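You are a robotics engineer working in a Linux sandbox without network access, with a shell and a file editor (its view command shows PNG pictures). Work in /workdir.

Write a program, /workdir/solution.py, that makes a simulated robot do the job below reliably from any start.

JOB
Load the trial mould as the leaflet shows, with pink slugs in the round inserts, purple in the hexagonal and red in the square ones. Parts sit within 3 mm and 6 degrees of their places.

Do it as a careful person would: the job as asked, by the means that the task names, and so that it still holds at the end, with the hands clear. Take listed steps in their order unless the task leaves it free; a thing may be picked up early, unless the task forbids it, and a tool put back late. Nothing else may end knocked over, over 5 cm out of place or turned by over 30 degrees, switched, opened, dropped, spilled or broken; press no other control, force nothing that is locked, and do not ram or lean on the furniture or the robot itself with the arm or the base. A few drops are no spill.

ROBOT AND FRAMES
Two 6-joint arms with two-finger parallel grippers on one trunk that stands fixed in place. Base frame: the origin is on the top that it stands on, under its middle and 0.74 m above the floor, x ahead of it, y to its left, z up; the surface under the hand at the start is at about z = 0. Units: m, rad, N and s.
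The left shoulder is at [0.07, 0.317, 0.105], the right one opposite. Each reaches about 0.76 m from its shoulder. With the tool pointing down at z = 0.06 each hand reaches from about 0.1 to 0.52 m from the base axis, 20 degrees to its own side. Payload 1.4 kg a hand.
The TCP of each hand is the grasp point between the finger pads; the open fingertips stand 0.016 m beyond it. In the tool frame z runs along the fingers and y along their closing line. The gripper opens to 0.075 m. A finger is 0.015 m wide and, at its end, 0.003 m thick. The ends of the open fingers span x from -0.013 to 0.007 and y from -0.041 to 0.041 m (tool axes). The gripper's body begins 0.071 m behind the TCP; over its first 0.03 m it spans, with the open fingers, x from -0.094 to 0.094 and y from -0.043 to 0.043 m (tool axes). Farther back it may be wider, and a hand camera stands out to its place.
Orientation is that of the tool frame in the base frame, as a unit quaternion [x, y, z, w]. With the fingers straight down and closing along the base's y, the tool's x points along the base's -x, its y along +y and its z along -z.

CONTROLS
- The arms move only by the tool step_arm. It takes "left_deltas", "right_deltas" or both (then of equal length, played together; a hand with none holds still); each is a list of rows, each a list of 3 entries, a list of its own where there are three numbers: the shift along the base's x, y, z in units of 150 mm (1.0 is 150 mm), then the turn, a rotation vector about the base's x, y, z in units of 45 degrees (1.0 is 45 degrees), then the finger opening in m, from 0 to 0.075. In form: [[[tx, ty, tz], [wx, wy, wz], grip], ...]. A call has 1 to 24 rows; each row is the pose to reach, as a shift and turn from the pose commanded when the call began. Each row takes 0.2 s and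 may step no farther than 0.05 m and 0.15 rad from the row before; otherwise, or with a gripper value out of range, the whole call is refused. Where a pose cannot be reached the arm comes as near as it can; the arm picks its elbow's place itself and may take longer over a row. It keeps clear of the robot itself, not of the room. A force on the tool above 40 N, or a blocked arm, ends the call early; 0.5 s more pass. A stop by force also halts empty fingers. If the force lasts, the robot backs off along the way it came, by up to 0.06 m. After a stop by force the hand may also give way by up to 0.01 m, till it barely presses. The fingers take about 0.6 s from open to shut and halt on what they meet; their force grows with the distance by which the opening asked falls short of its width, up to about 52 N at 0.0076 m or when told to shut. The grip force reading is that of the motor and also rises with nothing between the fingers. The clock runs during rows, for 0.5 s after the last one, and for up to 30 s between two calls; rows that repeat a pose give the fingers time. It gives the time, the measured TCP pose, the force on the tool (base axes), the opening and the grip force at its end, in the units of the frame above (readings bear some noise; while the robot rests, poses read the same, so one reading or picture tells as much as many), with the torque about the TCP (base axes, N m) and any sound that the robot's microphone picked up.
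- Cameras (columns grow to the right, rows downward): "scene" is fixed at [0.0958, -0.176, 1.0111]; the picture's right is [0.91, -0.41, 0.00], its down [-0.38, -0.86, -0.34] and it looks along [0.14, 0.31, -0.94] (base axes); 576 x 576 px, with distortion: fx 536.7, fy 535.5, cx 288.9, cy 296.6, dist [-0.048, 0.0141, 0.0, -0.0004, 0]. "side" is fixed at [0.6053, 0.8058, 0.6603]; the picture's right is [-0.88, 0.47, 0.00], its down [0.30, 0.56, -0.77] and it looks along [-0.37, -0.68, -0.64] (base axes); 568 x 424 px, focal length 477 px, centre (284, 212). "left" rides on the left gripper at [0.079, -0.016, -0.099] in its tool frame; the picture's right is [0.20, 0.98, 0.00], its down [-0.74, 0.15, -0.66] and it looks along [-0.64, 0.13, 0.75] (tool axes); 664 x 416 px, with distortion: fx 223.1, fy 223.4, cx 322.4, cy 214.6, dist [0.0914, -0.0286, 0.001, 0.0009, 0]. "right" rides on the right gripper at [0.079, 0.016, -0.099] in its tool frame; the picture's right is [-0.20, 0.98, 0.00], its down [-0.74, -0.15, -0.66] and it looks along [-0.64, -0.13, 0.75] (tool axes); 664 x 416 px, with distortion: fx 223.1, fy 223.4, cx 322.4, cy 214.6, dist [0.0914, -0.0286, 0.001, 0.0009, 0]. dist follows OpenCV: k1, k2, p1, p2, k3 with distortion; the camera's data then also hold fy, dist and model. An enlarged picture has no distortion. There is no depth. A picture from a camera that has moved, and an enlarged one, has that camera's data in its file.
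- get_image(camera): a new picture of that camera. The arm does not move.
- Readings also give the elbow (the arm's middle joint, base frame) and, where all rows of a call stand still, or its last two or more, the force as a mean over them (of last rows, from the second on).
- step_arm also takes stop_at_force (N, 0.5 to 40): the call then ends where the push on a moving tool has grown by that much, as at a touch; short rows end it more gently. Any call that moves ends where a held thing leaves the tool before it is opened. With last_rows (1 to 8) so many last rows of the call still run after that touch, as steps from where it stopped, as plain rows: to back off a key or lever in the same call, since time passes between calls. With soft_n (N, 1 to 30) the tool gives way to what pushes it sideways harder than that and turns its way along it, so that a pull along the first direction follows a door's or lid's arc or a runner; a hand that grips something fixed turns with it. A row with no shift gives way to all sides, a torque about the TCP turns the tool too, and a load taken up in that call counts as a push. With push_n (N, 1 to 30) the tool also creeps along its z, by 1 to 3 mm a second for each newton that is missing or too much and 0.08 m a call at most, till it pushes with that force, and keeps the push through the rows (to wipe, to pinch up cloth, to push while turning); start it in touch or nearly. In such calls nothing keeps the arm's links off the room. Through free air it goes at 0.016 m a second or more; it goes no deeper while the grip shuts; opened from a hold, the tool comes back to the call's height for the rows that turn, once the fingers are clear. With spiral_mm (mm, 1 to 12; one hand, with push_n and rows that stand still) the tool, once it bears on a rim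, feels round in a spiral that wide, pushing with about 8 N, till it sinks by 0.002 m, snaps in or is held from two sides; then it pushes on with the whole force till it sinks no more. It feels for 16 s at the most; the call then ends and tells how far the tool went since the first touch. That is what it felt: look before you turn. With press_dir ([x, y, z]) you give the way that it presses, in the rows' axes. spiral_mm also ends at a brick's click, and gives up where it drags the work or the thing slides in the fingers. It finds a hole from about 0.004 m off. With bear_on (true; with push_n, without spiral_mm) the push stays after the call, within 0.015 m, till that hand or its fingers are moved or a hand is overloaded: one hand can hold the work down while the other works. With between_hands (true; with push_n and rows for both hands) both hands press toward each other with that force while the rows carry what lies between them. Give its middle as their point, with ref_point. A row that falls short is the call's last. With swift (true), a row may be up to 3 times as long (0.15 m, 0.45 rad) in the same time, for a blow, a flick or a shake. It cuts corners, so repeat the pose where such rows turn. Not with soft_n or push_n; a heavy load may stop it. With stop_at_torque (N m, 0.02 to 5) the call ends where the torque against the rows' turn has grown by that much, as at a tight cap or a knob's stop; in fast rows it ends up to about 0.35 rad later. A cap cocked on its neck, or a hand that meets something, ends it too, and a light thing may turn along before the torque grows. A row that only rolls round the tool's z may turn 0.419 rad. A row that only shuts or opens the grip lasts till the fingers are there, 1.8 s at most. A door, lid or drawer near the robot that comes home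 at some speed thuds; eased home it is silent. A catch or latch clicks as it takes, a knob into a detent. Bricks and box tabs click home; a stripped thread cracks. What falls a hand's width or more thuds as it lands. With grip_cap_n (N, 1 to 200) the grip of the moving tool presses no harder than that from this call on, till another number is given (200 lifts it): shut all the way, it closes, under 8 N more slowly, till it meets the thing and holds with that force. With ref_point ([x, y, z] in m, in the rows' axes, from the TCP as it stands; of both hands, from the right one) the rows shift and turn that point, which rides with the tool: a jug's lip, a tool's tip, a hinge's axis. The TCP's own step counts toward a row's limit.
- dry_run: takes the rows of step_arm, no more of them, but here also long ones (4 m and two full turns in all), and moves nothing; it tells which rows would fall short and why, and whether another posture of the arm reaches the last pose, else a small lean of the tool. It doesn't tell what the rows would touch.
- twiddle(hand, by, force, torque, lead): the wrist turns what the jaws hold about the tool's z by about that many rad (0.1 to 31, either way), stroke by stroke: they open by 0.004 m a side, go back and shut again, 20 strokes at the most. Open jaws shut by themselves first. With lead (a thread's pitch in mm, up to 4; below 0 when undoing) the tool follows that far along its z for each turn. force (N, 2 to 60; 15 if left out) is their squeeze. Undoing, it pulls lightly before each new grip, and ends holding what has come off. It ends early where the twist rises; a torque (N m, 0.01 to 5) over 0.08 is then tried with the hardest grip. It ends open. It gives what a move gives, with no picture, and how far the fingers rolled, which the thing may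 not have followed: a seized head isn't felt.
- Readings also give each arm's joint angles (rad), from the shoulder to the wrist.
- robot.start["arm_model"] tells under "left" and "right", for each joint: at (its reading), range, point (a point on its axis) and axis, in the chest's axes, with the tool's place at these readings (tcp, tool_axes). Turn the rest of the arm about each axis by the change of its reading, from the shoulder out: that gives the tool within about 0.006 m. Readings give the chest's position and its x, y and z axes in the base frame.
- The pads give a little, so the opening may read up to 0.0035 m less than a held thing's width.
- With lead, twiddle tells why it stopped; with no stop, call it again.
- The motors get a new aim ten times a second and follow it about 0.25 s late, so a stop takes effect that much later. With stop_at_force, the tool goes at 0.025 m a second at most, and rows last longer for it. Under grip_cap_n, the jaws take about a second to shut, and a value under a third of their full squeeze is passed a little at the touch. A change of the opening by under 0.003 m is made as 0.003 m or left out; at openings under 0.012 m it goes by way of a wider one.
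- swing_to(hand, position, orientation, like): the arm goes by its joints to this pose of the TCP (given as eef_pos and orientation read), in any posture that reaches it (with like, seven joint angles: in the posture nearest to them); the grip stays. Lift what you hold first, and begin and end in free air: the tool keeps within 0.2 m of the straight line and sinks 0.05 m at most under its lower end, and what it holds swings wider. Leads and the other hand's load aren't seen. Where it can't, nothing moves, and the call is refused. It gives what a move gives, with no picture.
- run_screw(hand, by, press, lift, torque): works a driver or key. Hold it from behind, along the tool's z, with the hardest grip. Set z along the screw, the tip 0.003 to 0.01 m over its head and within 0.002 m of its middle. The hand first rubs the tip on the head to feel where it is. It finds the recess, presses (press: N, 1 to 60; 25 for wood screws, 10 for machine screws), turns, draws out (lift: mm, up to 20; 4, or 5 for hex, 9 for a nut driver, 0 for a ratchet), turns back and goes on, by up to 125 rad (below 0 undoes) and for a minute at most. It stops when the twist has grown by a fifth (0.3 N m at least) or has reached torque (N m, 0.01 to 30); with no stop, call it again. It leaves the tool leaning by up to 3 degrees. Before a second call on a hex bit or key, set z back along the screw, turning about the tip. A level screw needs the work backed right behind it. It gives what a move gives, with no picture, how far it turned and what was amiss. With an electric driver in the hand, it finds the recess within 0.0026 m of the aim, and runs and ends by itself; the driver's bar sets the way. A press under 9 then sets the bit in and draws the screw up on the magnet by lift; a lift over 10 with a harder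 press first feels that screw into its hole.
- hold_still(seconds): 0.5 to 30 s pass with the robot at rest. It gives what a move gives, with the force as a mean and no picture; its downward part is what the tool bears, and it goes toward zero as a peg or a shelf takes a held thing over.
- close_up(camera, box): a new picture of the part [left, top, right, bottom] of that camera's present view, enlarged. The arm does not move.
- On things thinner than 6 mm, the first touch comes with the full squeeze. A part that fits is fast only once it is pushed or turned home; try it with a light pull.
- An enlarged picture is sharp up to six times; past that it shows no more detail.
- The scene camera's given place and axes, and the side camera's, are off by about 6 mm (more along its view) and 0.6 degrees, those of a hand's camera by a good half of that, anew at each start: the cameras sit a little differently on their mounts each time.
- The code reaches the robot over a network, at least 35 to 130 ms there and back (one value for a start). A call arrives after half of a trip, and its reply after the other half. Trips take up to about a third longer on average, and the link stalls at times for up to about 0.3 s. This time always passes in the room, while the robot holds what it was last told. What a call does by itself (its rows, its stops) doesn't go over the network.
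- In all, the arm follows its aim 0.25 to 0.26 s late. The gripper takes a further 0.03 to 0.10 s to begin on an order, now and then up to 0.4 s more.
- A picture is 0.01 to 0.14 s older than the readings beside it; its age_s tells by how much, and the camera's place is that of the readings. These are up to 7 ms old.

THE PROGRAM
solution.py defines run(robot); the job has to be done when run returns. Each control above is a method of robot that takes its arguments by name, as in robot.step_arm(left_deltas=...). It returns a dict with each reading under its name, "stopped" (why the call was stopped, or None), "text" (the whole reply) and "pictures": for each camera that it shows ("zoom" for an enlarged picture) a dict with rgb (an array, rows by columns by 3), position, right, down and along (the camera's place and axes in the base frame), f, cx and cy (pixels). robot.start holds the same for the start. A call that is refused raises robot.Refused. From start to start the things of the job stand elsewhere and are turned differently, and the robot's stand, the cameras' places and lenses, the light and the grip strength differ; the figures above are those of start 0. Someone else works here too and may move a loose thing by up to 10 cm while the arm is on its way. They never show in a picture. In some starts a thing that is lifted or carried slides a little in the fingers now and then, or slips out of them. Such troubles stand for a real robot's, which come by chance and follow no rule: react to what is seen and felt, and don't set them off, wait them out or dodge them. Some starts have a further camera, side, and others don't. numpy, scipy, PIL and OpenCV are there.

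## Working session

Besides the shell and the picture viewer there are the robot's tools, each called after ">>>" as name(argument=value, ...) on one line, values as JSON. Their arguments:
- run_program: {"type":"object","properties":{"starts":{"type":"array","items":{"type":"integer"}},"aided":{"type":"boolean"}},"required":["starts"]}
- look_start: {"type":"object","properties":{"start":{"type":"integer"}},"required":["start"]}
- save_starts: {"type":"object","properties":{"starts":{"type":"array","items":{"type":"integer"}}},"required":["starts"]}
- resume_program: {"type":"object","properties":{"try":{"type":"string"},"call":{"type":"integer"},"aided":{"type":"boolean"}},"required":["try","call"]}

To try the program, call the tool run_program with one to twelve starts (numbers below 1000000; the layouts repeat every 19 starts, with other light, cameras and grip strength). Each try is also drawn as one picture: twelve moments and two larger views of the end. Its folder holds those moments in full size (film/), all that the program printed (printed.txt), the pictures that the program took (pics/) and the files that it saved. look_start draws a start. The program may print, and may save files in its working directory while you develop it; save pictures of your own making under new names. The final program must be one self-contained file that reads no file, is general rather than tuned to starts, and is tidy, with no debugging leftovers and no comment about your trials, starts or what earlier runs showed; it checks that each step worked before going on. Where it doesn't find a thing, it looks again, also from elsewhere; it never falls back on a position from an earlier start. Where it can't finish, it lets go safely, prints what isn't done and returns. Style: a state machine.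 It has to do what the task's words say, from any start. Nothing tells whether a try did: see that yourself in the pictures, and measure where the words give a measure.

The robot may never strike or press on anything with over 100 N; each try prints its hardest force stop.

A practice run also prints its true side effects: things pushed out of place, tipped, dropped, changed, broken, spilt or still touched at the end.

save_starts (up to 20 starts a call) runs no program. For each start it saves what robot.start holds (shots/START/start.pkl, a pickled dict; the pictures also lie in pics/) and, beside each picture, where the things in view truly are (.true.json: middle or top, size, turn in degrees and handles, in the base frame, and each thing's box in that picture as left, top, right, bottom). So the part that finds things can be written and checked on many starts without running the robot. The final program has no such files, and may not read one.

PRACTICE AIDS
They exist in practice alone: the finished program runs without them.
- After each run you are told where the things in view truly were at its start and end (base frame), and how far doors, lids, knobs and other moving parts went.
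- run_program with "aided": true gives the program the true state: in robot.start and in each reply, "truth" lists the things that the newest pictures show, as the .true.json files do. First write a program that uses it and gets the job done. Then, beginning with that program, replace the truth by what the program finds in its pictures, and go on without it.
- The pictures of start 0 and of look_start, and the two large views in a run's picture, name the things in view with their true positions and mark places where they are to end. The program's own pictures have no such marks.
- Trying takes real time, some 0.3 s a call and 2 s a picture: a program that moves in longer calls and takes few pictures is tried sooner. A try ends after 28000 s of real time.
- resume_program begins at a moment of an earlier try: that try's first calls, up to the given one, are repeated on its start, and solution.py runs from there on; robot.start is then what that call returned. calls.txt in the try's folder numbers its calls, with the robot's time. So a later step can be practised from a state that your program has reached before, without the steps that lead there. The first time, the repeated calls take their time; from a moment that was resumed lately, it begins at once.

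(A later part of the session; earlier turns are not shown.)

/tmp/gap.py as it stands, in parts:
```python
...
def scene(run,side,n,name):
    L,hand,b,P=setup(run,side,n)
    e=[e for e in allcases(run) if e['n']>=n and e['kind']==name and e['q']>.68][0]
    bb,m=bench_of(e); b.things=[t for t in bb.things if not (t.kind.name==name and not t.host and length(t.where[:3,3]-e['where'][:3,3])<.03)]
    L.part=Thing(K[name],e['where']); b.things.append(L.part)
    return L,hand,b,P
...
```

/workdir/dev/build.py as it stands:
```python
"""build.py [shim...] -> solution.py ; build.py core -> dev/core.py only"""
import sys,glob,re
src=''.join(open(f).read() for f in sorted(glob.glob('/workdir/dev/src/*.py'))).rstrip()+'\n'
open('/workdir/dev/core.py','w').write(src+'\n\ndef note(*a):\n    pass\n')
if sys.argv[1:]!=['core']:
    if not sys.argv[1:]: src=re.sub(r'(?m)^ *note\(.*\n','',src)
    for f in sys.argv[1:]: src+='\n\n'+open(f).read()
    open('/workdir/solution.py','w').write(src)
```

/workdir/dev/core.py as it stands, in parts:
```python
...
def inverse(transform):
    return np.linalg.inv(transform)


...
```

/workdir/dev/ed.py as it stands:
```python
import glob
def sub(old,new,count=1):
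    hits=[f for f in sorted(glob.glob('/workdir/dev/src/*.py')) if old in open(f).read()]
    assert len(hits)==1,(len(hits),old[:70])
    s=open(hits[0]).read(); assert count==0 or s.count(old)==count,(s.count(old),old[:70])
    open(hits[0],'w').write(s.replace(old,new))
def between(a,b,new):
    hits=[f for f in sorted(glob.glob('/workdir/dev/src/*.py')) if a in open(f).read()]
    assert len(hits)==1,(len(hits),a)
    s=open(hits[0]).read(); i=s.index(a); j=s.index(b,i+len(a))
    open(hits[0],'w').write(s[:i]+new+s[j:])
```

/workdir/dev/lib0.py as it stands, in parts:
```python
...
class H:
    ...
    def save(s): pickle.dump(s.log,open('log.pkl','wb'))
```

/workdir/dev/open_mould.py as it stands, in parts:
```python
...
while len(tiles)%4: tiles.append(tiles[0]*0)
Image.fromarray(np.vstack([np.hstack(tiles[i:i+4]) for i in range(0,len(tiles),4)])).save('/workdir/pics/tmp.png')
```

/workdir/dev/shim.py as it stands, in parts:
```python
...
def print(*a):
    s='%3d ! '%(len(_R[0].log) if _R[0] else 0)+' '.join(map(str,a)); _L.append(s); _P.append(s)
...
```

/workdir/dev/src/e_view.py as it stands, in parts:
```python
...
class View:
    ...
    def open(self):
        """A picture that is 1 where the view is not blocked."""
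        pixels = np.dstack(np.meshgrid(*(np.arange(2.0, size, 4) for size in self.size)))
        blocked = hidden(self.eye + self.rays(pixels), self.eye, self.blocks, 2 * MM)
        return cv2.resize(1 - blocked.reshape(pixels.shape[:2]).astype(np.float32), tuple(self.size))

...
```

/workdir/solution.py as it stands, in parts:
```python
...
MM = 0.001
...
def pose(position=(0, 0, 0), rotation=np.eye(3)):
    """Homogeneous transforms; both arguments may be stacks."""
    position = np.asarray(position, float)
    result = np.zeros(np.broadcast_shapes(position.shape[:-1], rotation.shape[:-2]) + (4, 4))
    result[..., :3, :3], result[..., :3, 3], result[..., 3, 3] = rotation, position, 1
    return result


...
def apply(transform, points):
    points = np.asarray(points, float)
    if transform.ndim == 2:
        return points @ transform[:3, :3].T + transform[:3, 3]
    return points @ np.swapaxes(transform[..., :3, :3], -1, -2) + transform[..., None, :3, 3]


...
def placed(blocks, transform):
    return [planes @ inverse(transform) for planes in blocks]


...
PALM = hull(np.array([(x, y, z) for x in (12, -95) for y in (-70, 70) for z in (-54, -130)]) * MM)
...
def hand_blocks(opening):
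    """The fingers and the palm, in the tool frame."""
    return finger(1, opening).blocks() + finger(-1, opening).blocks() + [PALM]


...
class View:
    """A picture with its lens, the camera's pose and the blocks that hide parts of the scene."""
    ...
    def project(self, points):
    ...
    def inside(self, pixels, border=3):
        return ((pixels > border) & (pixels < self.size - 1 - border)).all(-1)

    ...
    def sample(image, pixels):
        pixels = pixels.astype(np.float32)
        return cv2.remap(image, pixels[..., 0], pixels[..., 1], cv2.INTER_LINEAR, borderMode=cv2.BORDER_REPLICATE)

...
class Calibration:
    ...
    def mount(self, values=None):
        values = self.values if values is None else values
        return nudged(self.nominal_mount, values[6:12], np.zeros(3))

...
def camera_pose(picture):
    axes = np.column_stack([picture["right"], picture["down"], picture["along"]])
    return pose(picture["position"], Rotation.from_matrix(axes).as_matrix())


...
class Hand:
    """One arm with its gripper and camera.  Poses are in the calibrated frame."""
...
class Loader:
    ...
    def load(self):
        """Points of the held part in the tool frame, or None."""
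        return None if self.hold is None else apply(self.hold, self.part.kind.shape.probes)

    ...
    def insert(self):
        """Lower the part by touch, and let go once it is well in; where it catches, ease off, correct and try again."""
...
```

>>> save_starts(starts=[1179,1180,1181,1182,1183,1184,1185,1186,1187,1188,1189,1190,1191,1192,1193,1194,1195,1196,1197,1198])

```text
shots/1179: start.pkl, pics/000_scene.true.json, pics/000_right.true.json, pics/000_left.true.json, pics/000_side.true.json
shots/1180: start.pkl, pics/000_scene.true.json, pics/000_right.true.json, pics/000_left.true.json, pics/000_side.true.json
shots/1181: start.pkl, pics/000_scene.true.json, pics/000_right.true.json, pics/000_left.true.json, pics/000_side.true.json
shots/1182: start.pkl, pics/000_scene.true.json, pics/000_right.true.json, pics/000_left.true.json, pics/000_side.true.json
shots/1183: start.pkl, pics/000_scene.true.json, pics/000_right.true.json, pics/000_left.true.json, pics/000_side.true.json
shots/1184: start.pkl, pics/000_scene.true.json, pics/000_right.true.json, pics/000_left.true.json, pics/000_side.true.json
shots/1185: start.pkl, pics/000_scene.true.json, pics/000_right.true.json, pics/000_left.true.json, pics/000_side.true.json
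shots/1186: start.pkl, pics/000_scene.true.json, pics/000_right.true.json, pics/000_left.true.json, pics/000_side.true.json
shots/1187: start.pkl, pics/000_scene.true.json, pics/000_right.true.json, pics/000_left.true.json, pics/000_side.true.json
shots/1188: start.pkl, pics/000_scene.true.json, pics/000_right.true.json, pics/000_left.true.json, pics/000_side.true.json
shots/1189: start.pkl, pics/000_scene.true.json, pics/000_right.true.json, pics/000_left.true.json, pics/000_side.true.json
shots/1190: start.pkl, pics/000_scene.true.json, pics/000_right.true.json, pics/000_left.true.json, pics/000_side.true.json
shots/1191: start.pkl, pics/000_scene.true.json, pics/000_right.true.json, pics/000_left.true.json, pics/000_side.true.json
shots/1192: start.pkl, pics/000_scene.true.json, pics/000_right.true.json, pics/000_left.true.json, pics/000_side.true.json
shots/1193: start.pkl, pics/000_scene.true.json, pics/000_right.true.json, pics/000_left.true.json, pics/000_side.true.json
shots/1194: start.pkl, pics/000_scene.true.json, pics/000_right.true.json, pics/000_left.true.json, pics/000_side.true.json
shots/1195: start.pkl, pics/000_scene.true.json, pics/000_right.true.json, pics/000_left.true.json, pics/000_side.true.json
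shots/1196: start.pkl, pics/000_scene.true.json, pics/000_right.true.json, pics/000_left.true.json, pics/000_side.true.json
shots/1197: start.pkl, pics/000_scene.true.json, pics/000_right.true.json, pics/000_left.true.json, pics/000_side.true.json
shots/1198: start.pkl, pics/000_scene.true.json, pics/000_right.true.json, pics/000_left.true.json, pics/000_side.true.json
```

```bash
cd /workdir; cat > dev/looks.py <<'EOF'
"""looks.py : cast, exposure, grain and sharpness of the working hand camera in the saved starts"""
import glob,os,pickle,numpy as np,cv2
from PIL import Image
rows={}; ims={}
for d in glob.glob('/workdir/shots/*'):
    s=int(os.path.basename(d)); side='left' if s%19 in(0,8,15) else 'right'
    raw=cv2.imread(f'{d}/pics/000_{side}.png')[...,::-1].astype(np.float32)/255; im=cv2.GaussianBlur(raw,(0,0),1.5)
    h,sat,v=np.moveaxis(cv2.cvtColor(im,cv2.COLOR_RGB2HSV),-1,0); g=im[360:410,220:440].reshape(-1,3).mean(0)
    green=(h>95)&(h<185)&(sat>.15)&(v>.15); gi=cv2.erode(green.astype(np.uint8),np.ones((9,9)))>0
    grain=1.48*np.median(np.abs((raw-cv2.blur(raw,(3,3)))[gi]))
    gr=raw.mean(2); e1=np.hypot(cv2.Sobel(cv2.GaussianBlur(gr,(0,0),.5),5,1,0),cv2.Sobel(cv2.GaussianBlur(gr,(0,0),.5),5,0,1)); b=cv2.GaussianBlur(gr,(0,0),2); e2=np.hypot(cv2.Sobel(b,5,1,0),cv2.Sobel(b,5,0,1)); top=e2>np.percentile(e2,99.5)
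    rows[s]=[np.log(g[0]/g[2]),np.log(g[1]/np.sqrt(g[0]*g[2])),g.mean(),np.median(v[green]),np.median(v),np.median(sat[green]),grain*255,np.median(e1[top]/e2[top]),(raw.min(2)>.98).mean()]
    ims[s]=cv2.resize((raw*255).astype(np.uint8),(220,138),interpolation=cv2.INTER_AREA)
S=np.array(sorted(rows)); R=np.array([rows[s] for s in S]); T=[]
for i,nm in enumerate('warm green body bench median benchsat grain sharp burnt'.split()):
    o=np.argsort(R[:,i]); print('%-8s p5 %.3f p50 %.3f p95 %.3f | low'%(nm,*np.percentile(R[:,i],[5,50,95])),*['%d:%.3f'%(S[k],R[k,i]) for k in o[:4]],'| high',*['%d:%.3f'%(S[k],R[k,i]) for k in o[::-1][:4]])
    if nm in('warm','green','bench','sharp'):
        for k in [*o[:3],*o[-3:]]: t=ims[S[k]].copy(); cv2.putText(t,f'{S[k]} {nm}',(4,14),0,.45,(255,255,0),1); T.append(t)
print('corr',np.corrcoef(R[:,2:5].T).round(2).tolist())
Image.fromarray(np.vstack([np.hstack(T[i:i+6]) for i in range(0,len(T),6)])).save('/workdir/pics/tmp.png'); pickle.dump(rows,open('/tmp/looks.pkl','wb'))
EOF
python dev/looks.py
```

```text
warm     p5 -0.113 p50 0.008 p95 0.134 | low 1190:-0.176 1109:-0.144 1048:-0.143 1096:-0.140 | high 1105:0.263 1129:0.254 1097:0.228 1154:0.215
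green    p5 -0.006 p50 0.015 p95 0.043 | low 1094:-0.026 1164:-0.022 1048:-0.019 1037:-0.018 | high 1087:0.060 1110:0.058 1007:0.051 1182:0.050
body     p5 0.192 p50 0.230 p95 0.278 | low 1105:0.161 1171:0.168 1097:0.172 1017:0.173 | high 1145:0.346 1187:0.313 1029:0.313 1026:0.310
bench    p5 0.484 p50 0.575 p95 0.742 | low 1105:0.416 1171:0.437 1097:0.448 1142:0.449 | high 1174:0.844 1041:0.824 1091:0.818 1003:0.816
median   p5 0.475 p50 0.564 p95 0.691 | low 1105:0.411 1171:0.427 1097:0.439 1142:0.443 | high 1145:0.782 1041:0.724 1100:0.723 1091:0.716
benchsat p5 0.257 p50 0.294 p95 0.335 | low 1076:0.227 1034:0.232 1094:0.243 1052:0.251 | high 1182:0.349 1190:0.348 1112:0.347 1198:0.346
grain    p5 0.822 p50 1.151 p95 1.973 | low 5:0.658 1076:0.658 1038:0.658 1031:0.658 | high 1129:2.138 1155:1.973 1174:1.973 1040:1.973
sharp    p5 1.675 p50 1.910 p95 2.134 | low 1076:1.590 1150:1.635 1126:1.636 1179:1.644 | high 1052:2.235 1078:2.216 1033:2.198 1092:2.193
burnt    p5 0.000 p50 0.000 p95 0.033 | low 7:0.000 5:0.000 15:0.000 11:0.000 | high 1145:0.120 1029:0.067 1187:0.046 1091:0.046
corr [[1.0, 0.77, 0.85], [0.77, 1.0, 0.96], [0.85, 0.96, 1.0]]
```

View /workdir/pics/tmp.png

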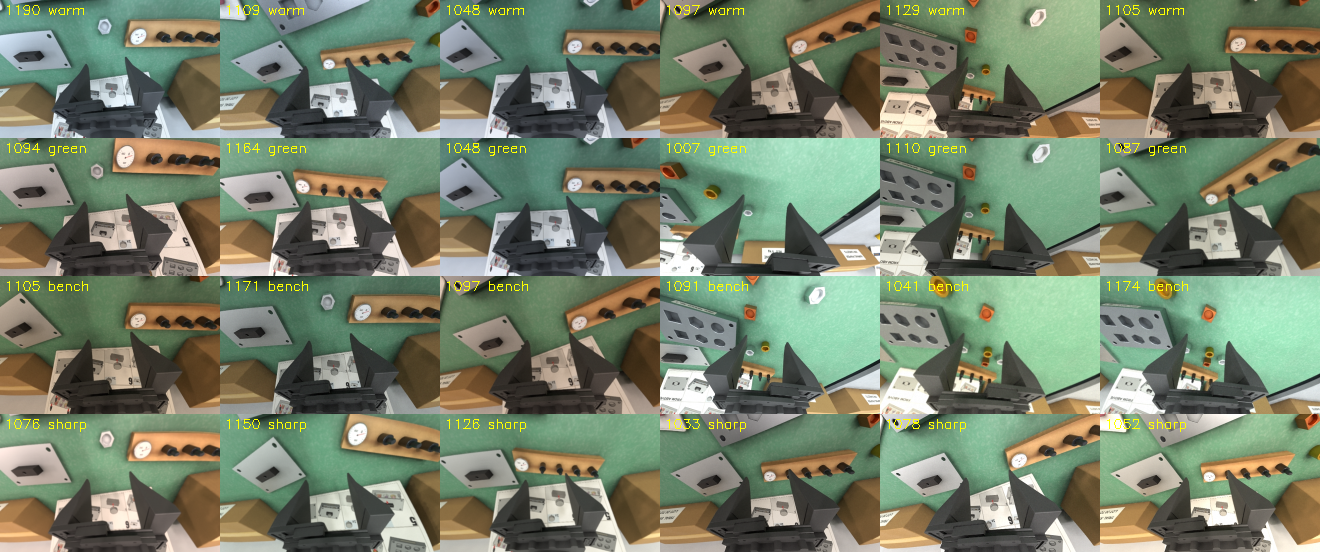

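```bash
cd /workdir; cat > /tmp/wb.py <<'EOF'
import sys,glob,os,pickle; sys.path.insert(0,'/workdir')
from solution import *
from PIL import Image
E=[];T=[]
for d in sorted(glob.glob('/workdir/shots/*')):
    S=pickle.load(open(d+'/start.pkl','rb'))
    for side in('left','right'):
        p=S['pictures'][side]; tool=pose(S[side+'_eef_pos'],Rotation.from_quat(S[side+'_orientation']).as_matrix())
        v=View(p,camera_pose(p),placed([PALM],tool)); m=v.open==0
        ref=v.tone[360:410,220:440].reshape(-1,3).mean(0)
        g=np.median(v.tone[m],0)
        pts=np.array([(10,y,z) for y in range(-30,31,3) for z in range(-85,-60,3)])*MM
        px=v.project(apply(tool,pts)); k=v.inside(px); g2=v.sample(v.tone,px[k][None])[0].mean(0)
        E.append([*np.log(g/ref),*np.log(g2/ref),m.mean(),k.mean()])
        if len(T)<4:
            im=p['rgb'].copy(); im[m,0]=np.minimum(im[m,0].astype(int)+70,255)
            for q in px[k]: cv2.circle(im,tuple(int(a) for a in q),1,(0,255,0),-1)
            T.append(cv2.resize(im,(332,208),interpolation=cv2.INTER_AREA))
E=np.array(E)
for nm,e in(('palm median',E[:,:3]),('points',E[:,3:6])):
    c=e[:,[0,2]]-e[:,[1]]; print(nm,'level',e[:,1].mean().round(3),e[:,1].std().round(3),'chroma',c.mean(0).round(3),c.std(0).round(3),np.abs(c).max(0).round(3))
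print(E[:,6:].min(0),E[:,6:].max(0))
Image.fromarray(np.hstack(T)).save('/workdir/pics/tmp.png')
EOF
python /tmp/wb.py
```

```text
palm median level 0.399 0.103 chroma [ 0.097 -0.187] [0.057 0.058] [0.237 0.366]
points level 0.351 0.19 chroma [ 0.043 -0.095] [0.045 0.069] [0.18  0.245]
[0.2705775  0.94179894] [0.29719358 1.        ]
```

View /workdir/pics/tmp.png

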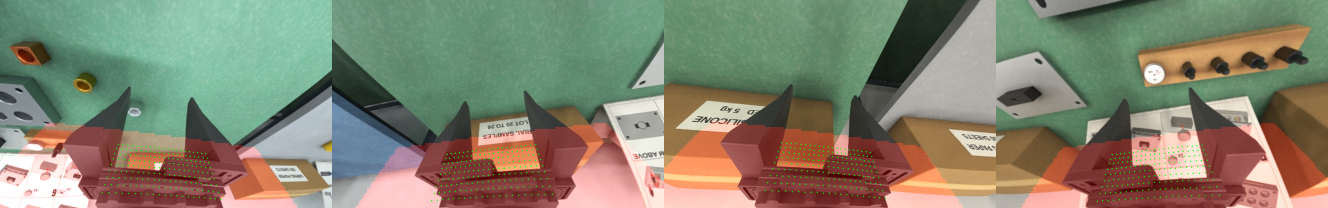

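```bash
cd /workdir; sed -i 's/for y in range(-30,31,3) for z in range(-85,-60,3)/for y in range(-24,25,3) for z in range(-84,-75)/; s/g2=v.sample(v.tone,px\[k\]\[None\])\[0\].mean(0)/g2=v.sample(v.tone,px[None])[0].mean(0)/' /tmp/wb.py; python /tmp/wb.py; python - <<'EOF'
import sys; sys.path.insert(0,'/workdir/dev')
from ed import sub
sub('''    """A picture with its lens, the camera's pose and the blocks that hide parts of the scene."""

    def __init__(self, picture, camera, blocks=()):''','''    """A picture with its lens, the camera's pose, the blocks that hide parts of the scene and the colours' gains."""

    def __init__(self, picture, camera, blocks=(), gains=1):''')
sub("self.hsv = cv2.cvtColor(self.tone, cv2.COLOR_RGB2HSV)","self.hsv = cv2.cvtColor(np.minimum(self.tone * gains, 1), cv2.COLOR_RGB2HSV)")
sub('''        self.opening = self.WIDE
        self.read(robot.hold_still''','''        self.gains, self.opening = self.white_balance(), self.WIDE
        self.read(robot.hold_still''')
sub('''    def read(self, reply):
''','''    def white_balance(self):
        """Gains for red, green and blue that make the gripper's body look grey, and no darker than it should."""
        view = View(self.lens, self.calibration.nominal_mount)
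        grey = view.sample(view.tone, view.project(GREY_PATCH)).mean((0, 1))
        return max(grey.max(), 0.21) / grey

    def read(self, reply):
''')
sub('''        return View(picture, self.tool @ self.calibration.mount(), placed(hand_blocks(self.width), self.tool))
''','''        blocks = placed(hand_blocks(self.width), self.tool)
        return View(picture, self.tool @ self.calibration.mount(), blocks, self.gains)
''')
sub('''PAD, TIP = np''','''GREY_PATCH = np.array([[(10, y, z) for y in range(-24, 25, 3)] for z in range(-84, -75)]) * MM      # on the palm
PAD, TIP = np''')
sub('"pink": [((-38, 8)','"pink": [((-44, 8)')
sub("# Ranges of hue (degrees), saturation and value.  Glare","# Ranges of hue (degrees), saturation and value after the white balance.  Glare")
EOF
python dev/build.py dev/shim.py; python - <<'EOF'
import sys,pickle; sys.path.insert(0,'/workdir')
from solution import *
for s in(515,1105,1190,1145,0):
    class R:
        start=pickle.load(open(f'/workdir/shots/{s}/start.pkl','rb'))
        def hold_still(self,**k): return self.start
    h=Hand(R(),'left' if s%19 in(0,8,15) else 'right'); print(s,h.gains,h.gains.dtype,h.view(h.lens).hsv.dtype)
EOF
```

```text
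palm median level 0.399 0.103 chroma [ 0.097 -0.187] [0.057 0.058] [0.237 0.366]
points level -0.017 0.088 chroma [-0.001 -0.024] [0.028 0.033] [0.12  0.153]
[0.2705775  0.99346405] [0.29719358 1.        ]
```

View /workdir/pics/tmp.png

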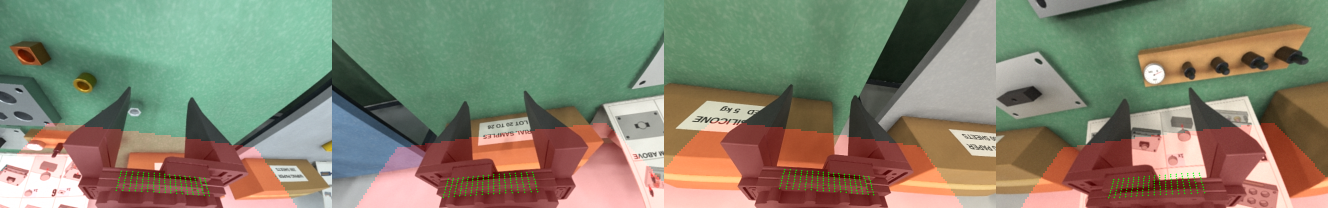

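```bash
cd /workdir; python dev/build.py core; cat > /tmp/wb2.py <<'EOF'
import sys,glob,os,pickle; sys.path.insert(0,'/workdir/dev')
from core import *
E={}
for d in sorted(glob.glob('/workdir/shots/*')):
    S=pickle.load(open(d+'/start.pkl','rb'))
    for side in('left','right'):
        p=S['pictures'][side]; tool=pose(S[side+'_eef_pos'],Rotation.from_quat(S[side+'_orientation']).as_matrix())
        v=View(p,inverse(tool)@camera_pose(p)); h,s,val=np.moveaxis(cv2.cvtColor(cv2.GaussianBlur(v.tone,(0,0),1.5),cv2.COLOR_RGB2HSV),-1,0)
        ref=np.median(v.tone[370:412,240:420].reshape(-1,3),0)
        for z0,z1 in((-84,-75),(-88,-79),(-92,-81),(-95,-83)):
            px=v.project(np.array([[(10,y,z) for y in range(-24,25,2)] for z in range(z0,z1)])*MM); c=v.sample(v.tone,px)
            for nm,g in(('mean',c.mean((0,1))),('median',np.median(c,(0,1)))): E.setdefault((z0,z1,nm),[]).append([*np.log(g/ref),v.inside(px,0).mean()])
for k,e in E.items():
    e=np.array(e); c=e[:,[0,2]]-e[:,[1]]; print(k,'level',e[:,1].mean().round(3),e[:,1].std().round(3),'chroma',c.mean(0).round(3),c.std(0).round(3),np.abs(c).max(0).round(3),'inside',e[:,3].min().round(2),e[:,3].mean().round(2))
EOF
python /tmp/wb2.py
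```

```text
(-84, -75, 'mean') level -0.008 0.096 chroma [-0.001 -0.026] [0.033 0.034] [0.16 0.2 ] inside 1.0 1.0
(-84, -75, 'median') level 0.028 0.064 chroma [-0.015 -0.014] [0.016 0.02 ] [0.057 0.325] inside 1.0 1.0
(-88, -79, 'mean') level 0.017 0.104 chroma [ 0.001 -0.002] [0.01  0.011] [0.077 0.086] inside 0.64 0.98
(-88, -79, 'median') level 0.017 0.046 chroma [-0.005 -0.004] [0.012 0.009] [0.053 0.04 ] inside 0.64 0.98
(-92, -81, 'mean') level 0.07 0.159 chroma [0.008 0.003] [0.011 0.01 ] [0.043 0.074] inside 0.34 0.68
(-92, -81, 'median') level -0.005 0.071 chroma [0.006 0.004] [0.013 0.01 ] [0.06  0.038] inside 0.34 0.68
(-95, -83, 'mean') level 0.098 0.213 chroma [0.012 0.004] [0.014 0.014] [0.055 0.098] inside 0.14 0.46
(-95, -83, 'median') level -0.021 0.11 chroma [0.01  0.006] [0.014 0.012] [0.054 0.041] inside 0.14 0.46
```

```bash
cd /workdir; python - <<'EOF'
import sys; sys.path.insert(0,'/workdir/dev')
from ed import sub
sub("for y in range(-24, 25, 3)] for z in range(-84, -75)]) * MM      # on the palm","for y in range(-24, 25, 2)] for z in range(-88, -79)]) * MM      # on the palm")
sub("grey = view.sample(view.tone, view.project(GREY_PATCH)).mean((0, 1))","grey = np.median(view.sample(view.tone, view.project(GREY_PATCH)), (0, 1))")
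EOF
python dev/build.py dev/shim.py; awk 'length>120{print FILENAME": "FNR": "length}' dev/core.py; cat dev/qstat.py; python - <<'EOF'
import sys,pickle; sys.path.insert(0,'/workdir/dev')
from core import *
for s in(515,1105,1190,1145,0):
    class R:
        start=pickle.load(open(f'/workdir/shots/{s}/start.pkl','rb'))
        def hold_still(self,**k): return self.start
    h=Hand(R(),'left' if s%19 in(0,8,15) else 'right'); print(s,h.gains,h.gains.dtype,h.view(h.lens).hsv.dtype)
EOF
```

```text
dev/core.py: 1678: 161
"""qstat.py BATCH... : distribution of fit qualities by state, tag and kind"""
import sys,glob,re,numpy as np,collections
D=collections.defaultdict(list)
for b in sys.argv[1:]:
  for f in glob.glob(f'/workdir/runs/{b}*/notes.txt'):
    st=part=''
    for l in open(f):
        m=re.match(r' *\d+ ([A-Z_]+) (.*) t=',l)
        if m: st,part=m.groups(); continue
        m=re.match(r' *(\d+)  (\w+) (.*) q([\d.]+) s([\d.]+) c([\d.]+)',l)
        if m and m[2]!='recognise':
            if m[2]=='inspect' and float(m[4])<0.4: continue
            key=(st,m[2],m[3],(part.split()[-1] if m[2]=='sight' and part else ''))
            D[key].append((float(m[4]),float(m[5]),float(m[6]),f.split('/')[3][-3:]+':'+m[1]))
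for k,v in sorted(D.items()):
    v.sort(); q=np.array([x[0] for x in v]); c=np.array([x[2] for x in v])
    print('%-48s n%4d q %.2f %.2f %.2f  c %.2f %.2f'%(' '.join(k),len(v),*np.percentile(q,[0,5,50]),*np.percentile(c,[0,5])),[f'{x[3]}={x[0]}' for x in v[:3]])
515 [1.        1.0780747 1.1849285] float32 float32
1105 [1.161566  1.3071076 1.5070558] float32 float32
1190 [1.1908053 1.0901791 1.       ] float32 float32
1145 [1.0160873 1.0225924 1.       ] float32 float32
0 [1.0876821 1.012575  1.       ] float32 float32
```

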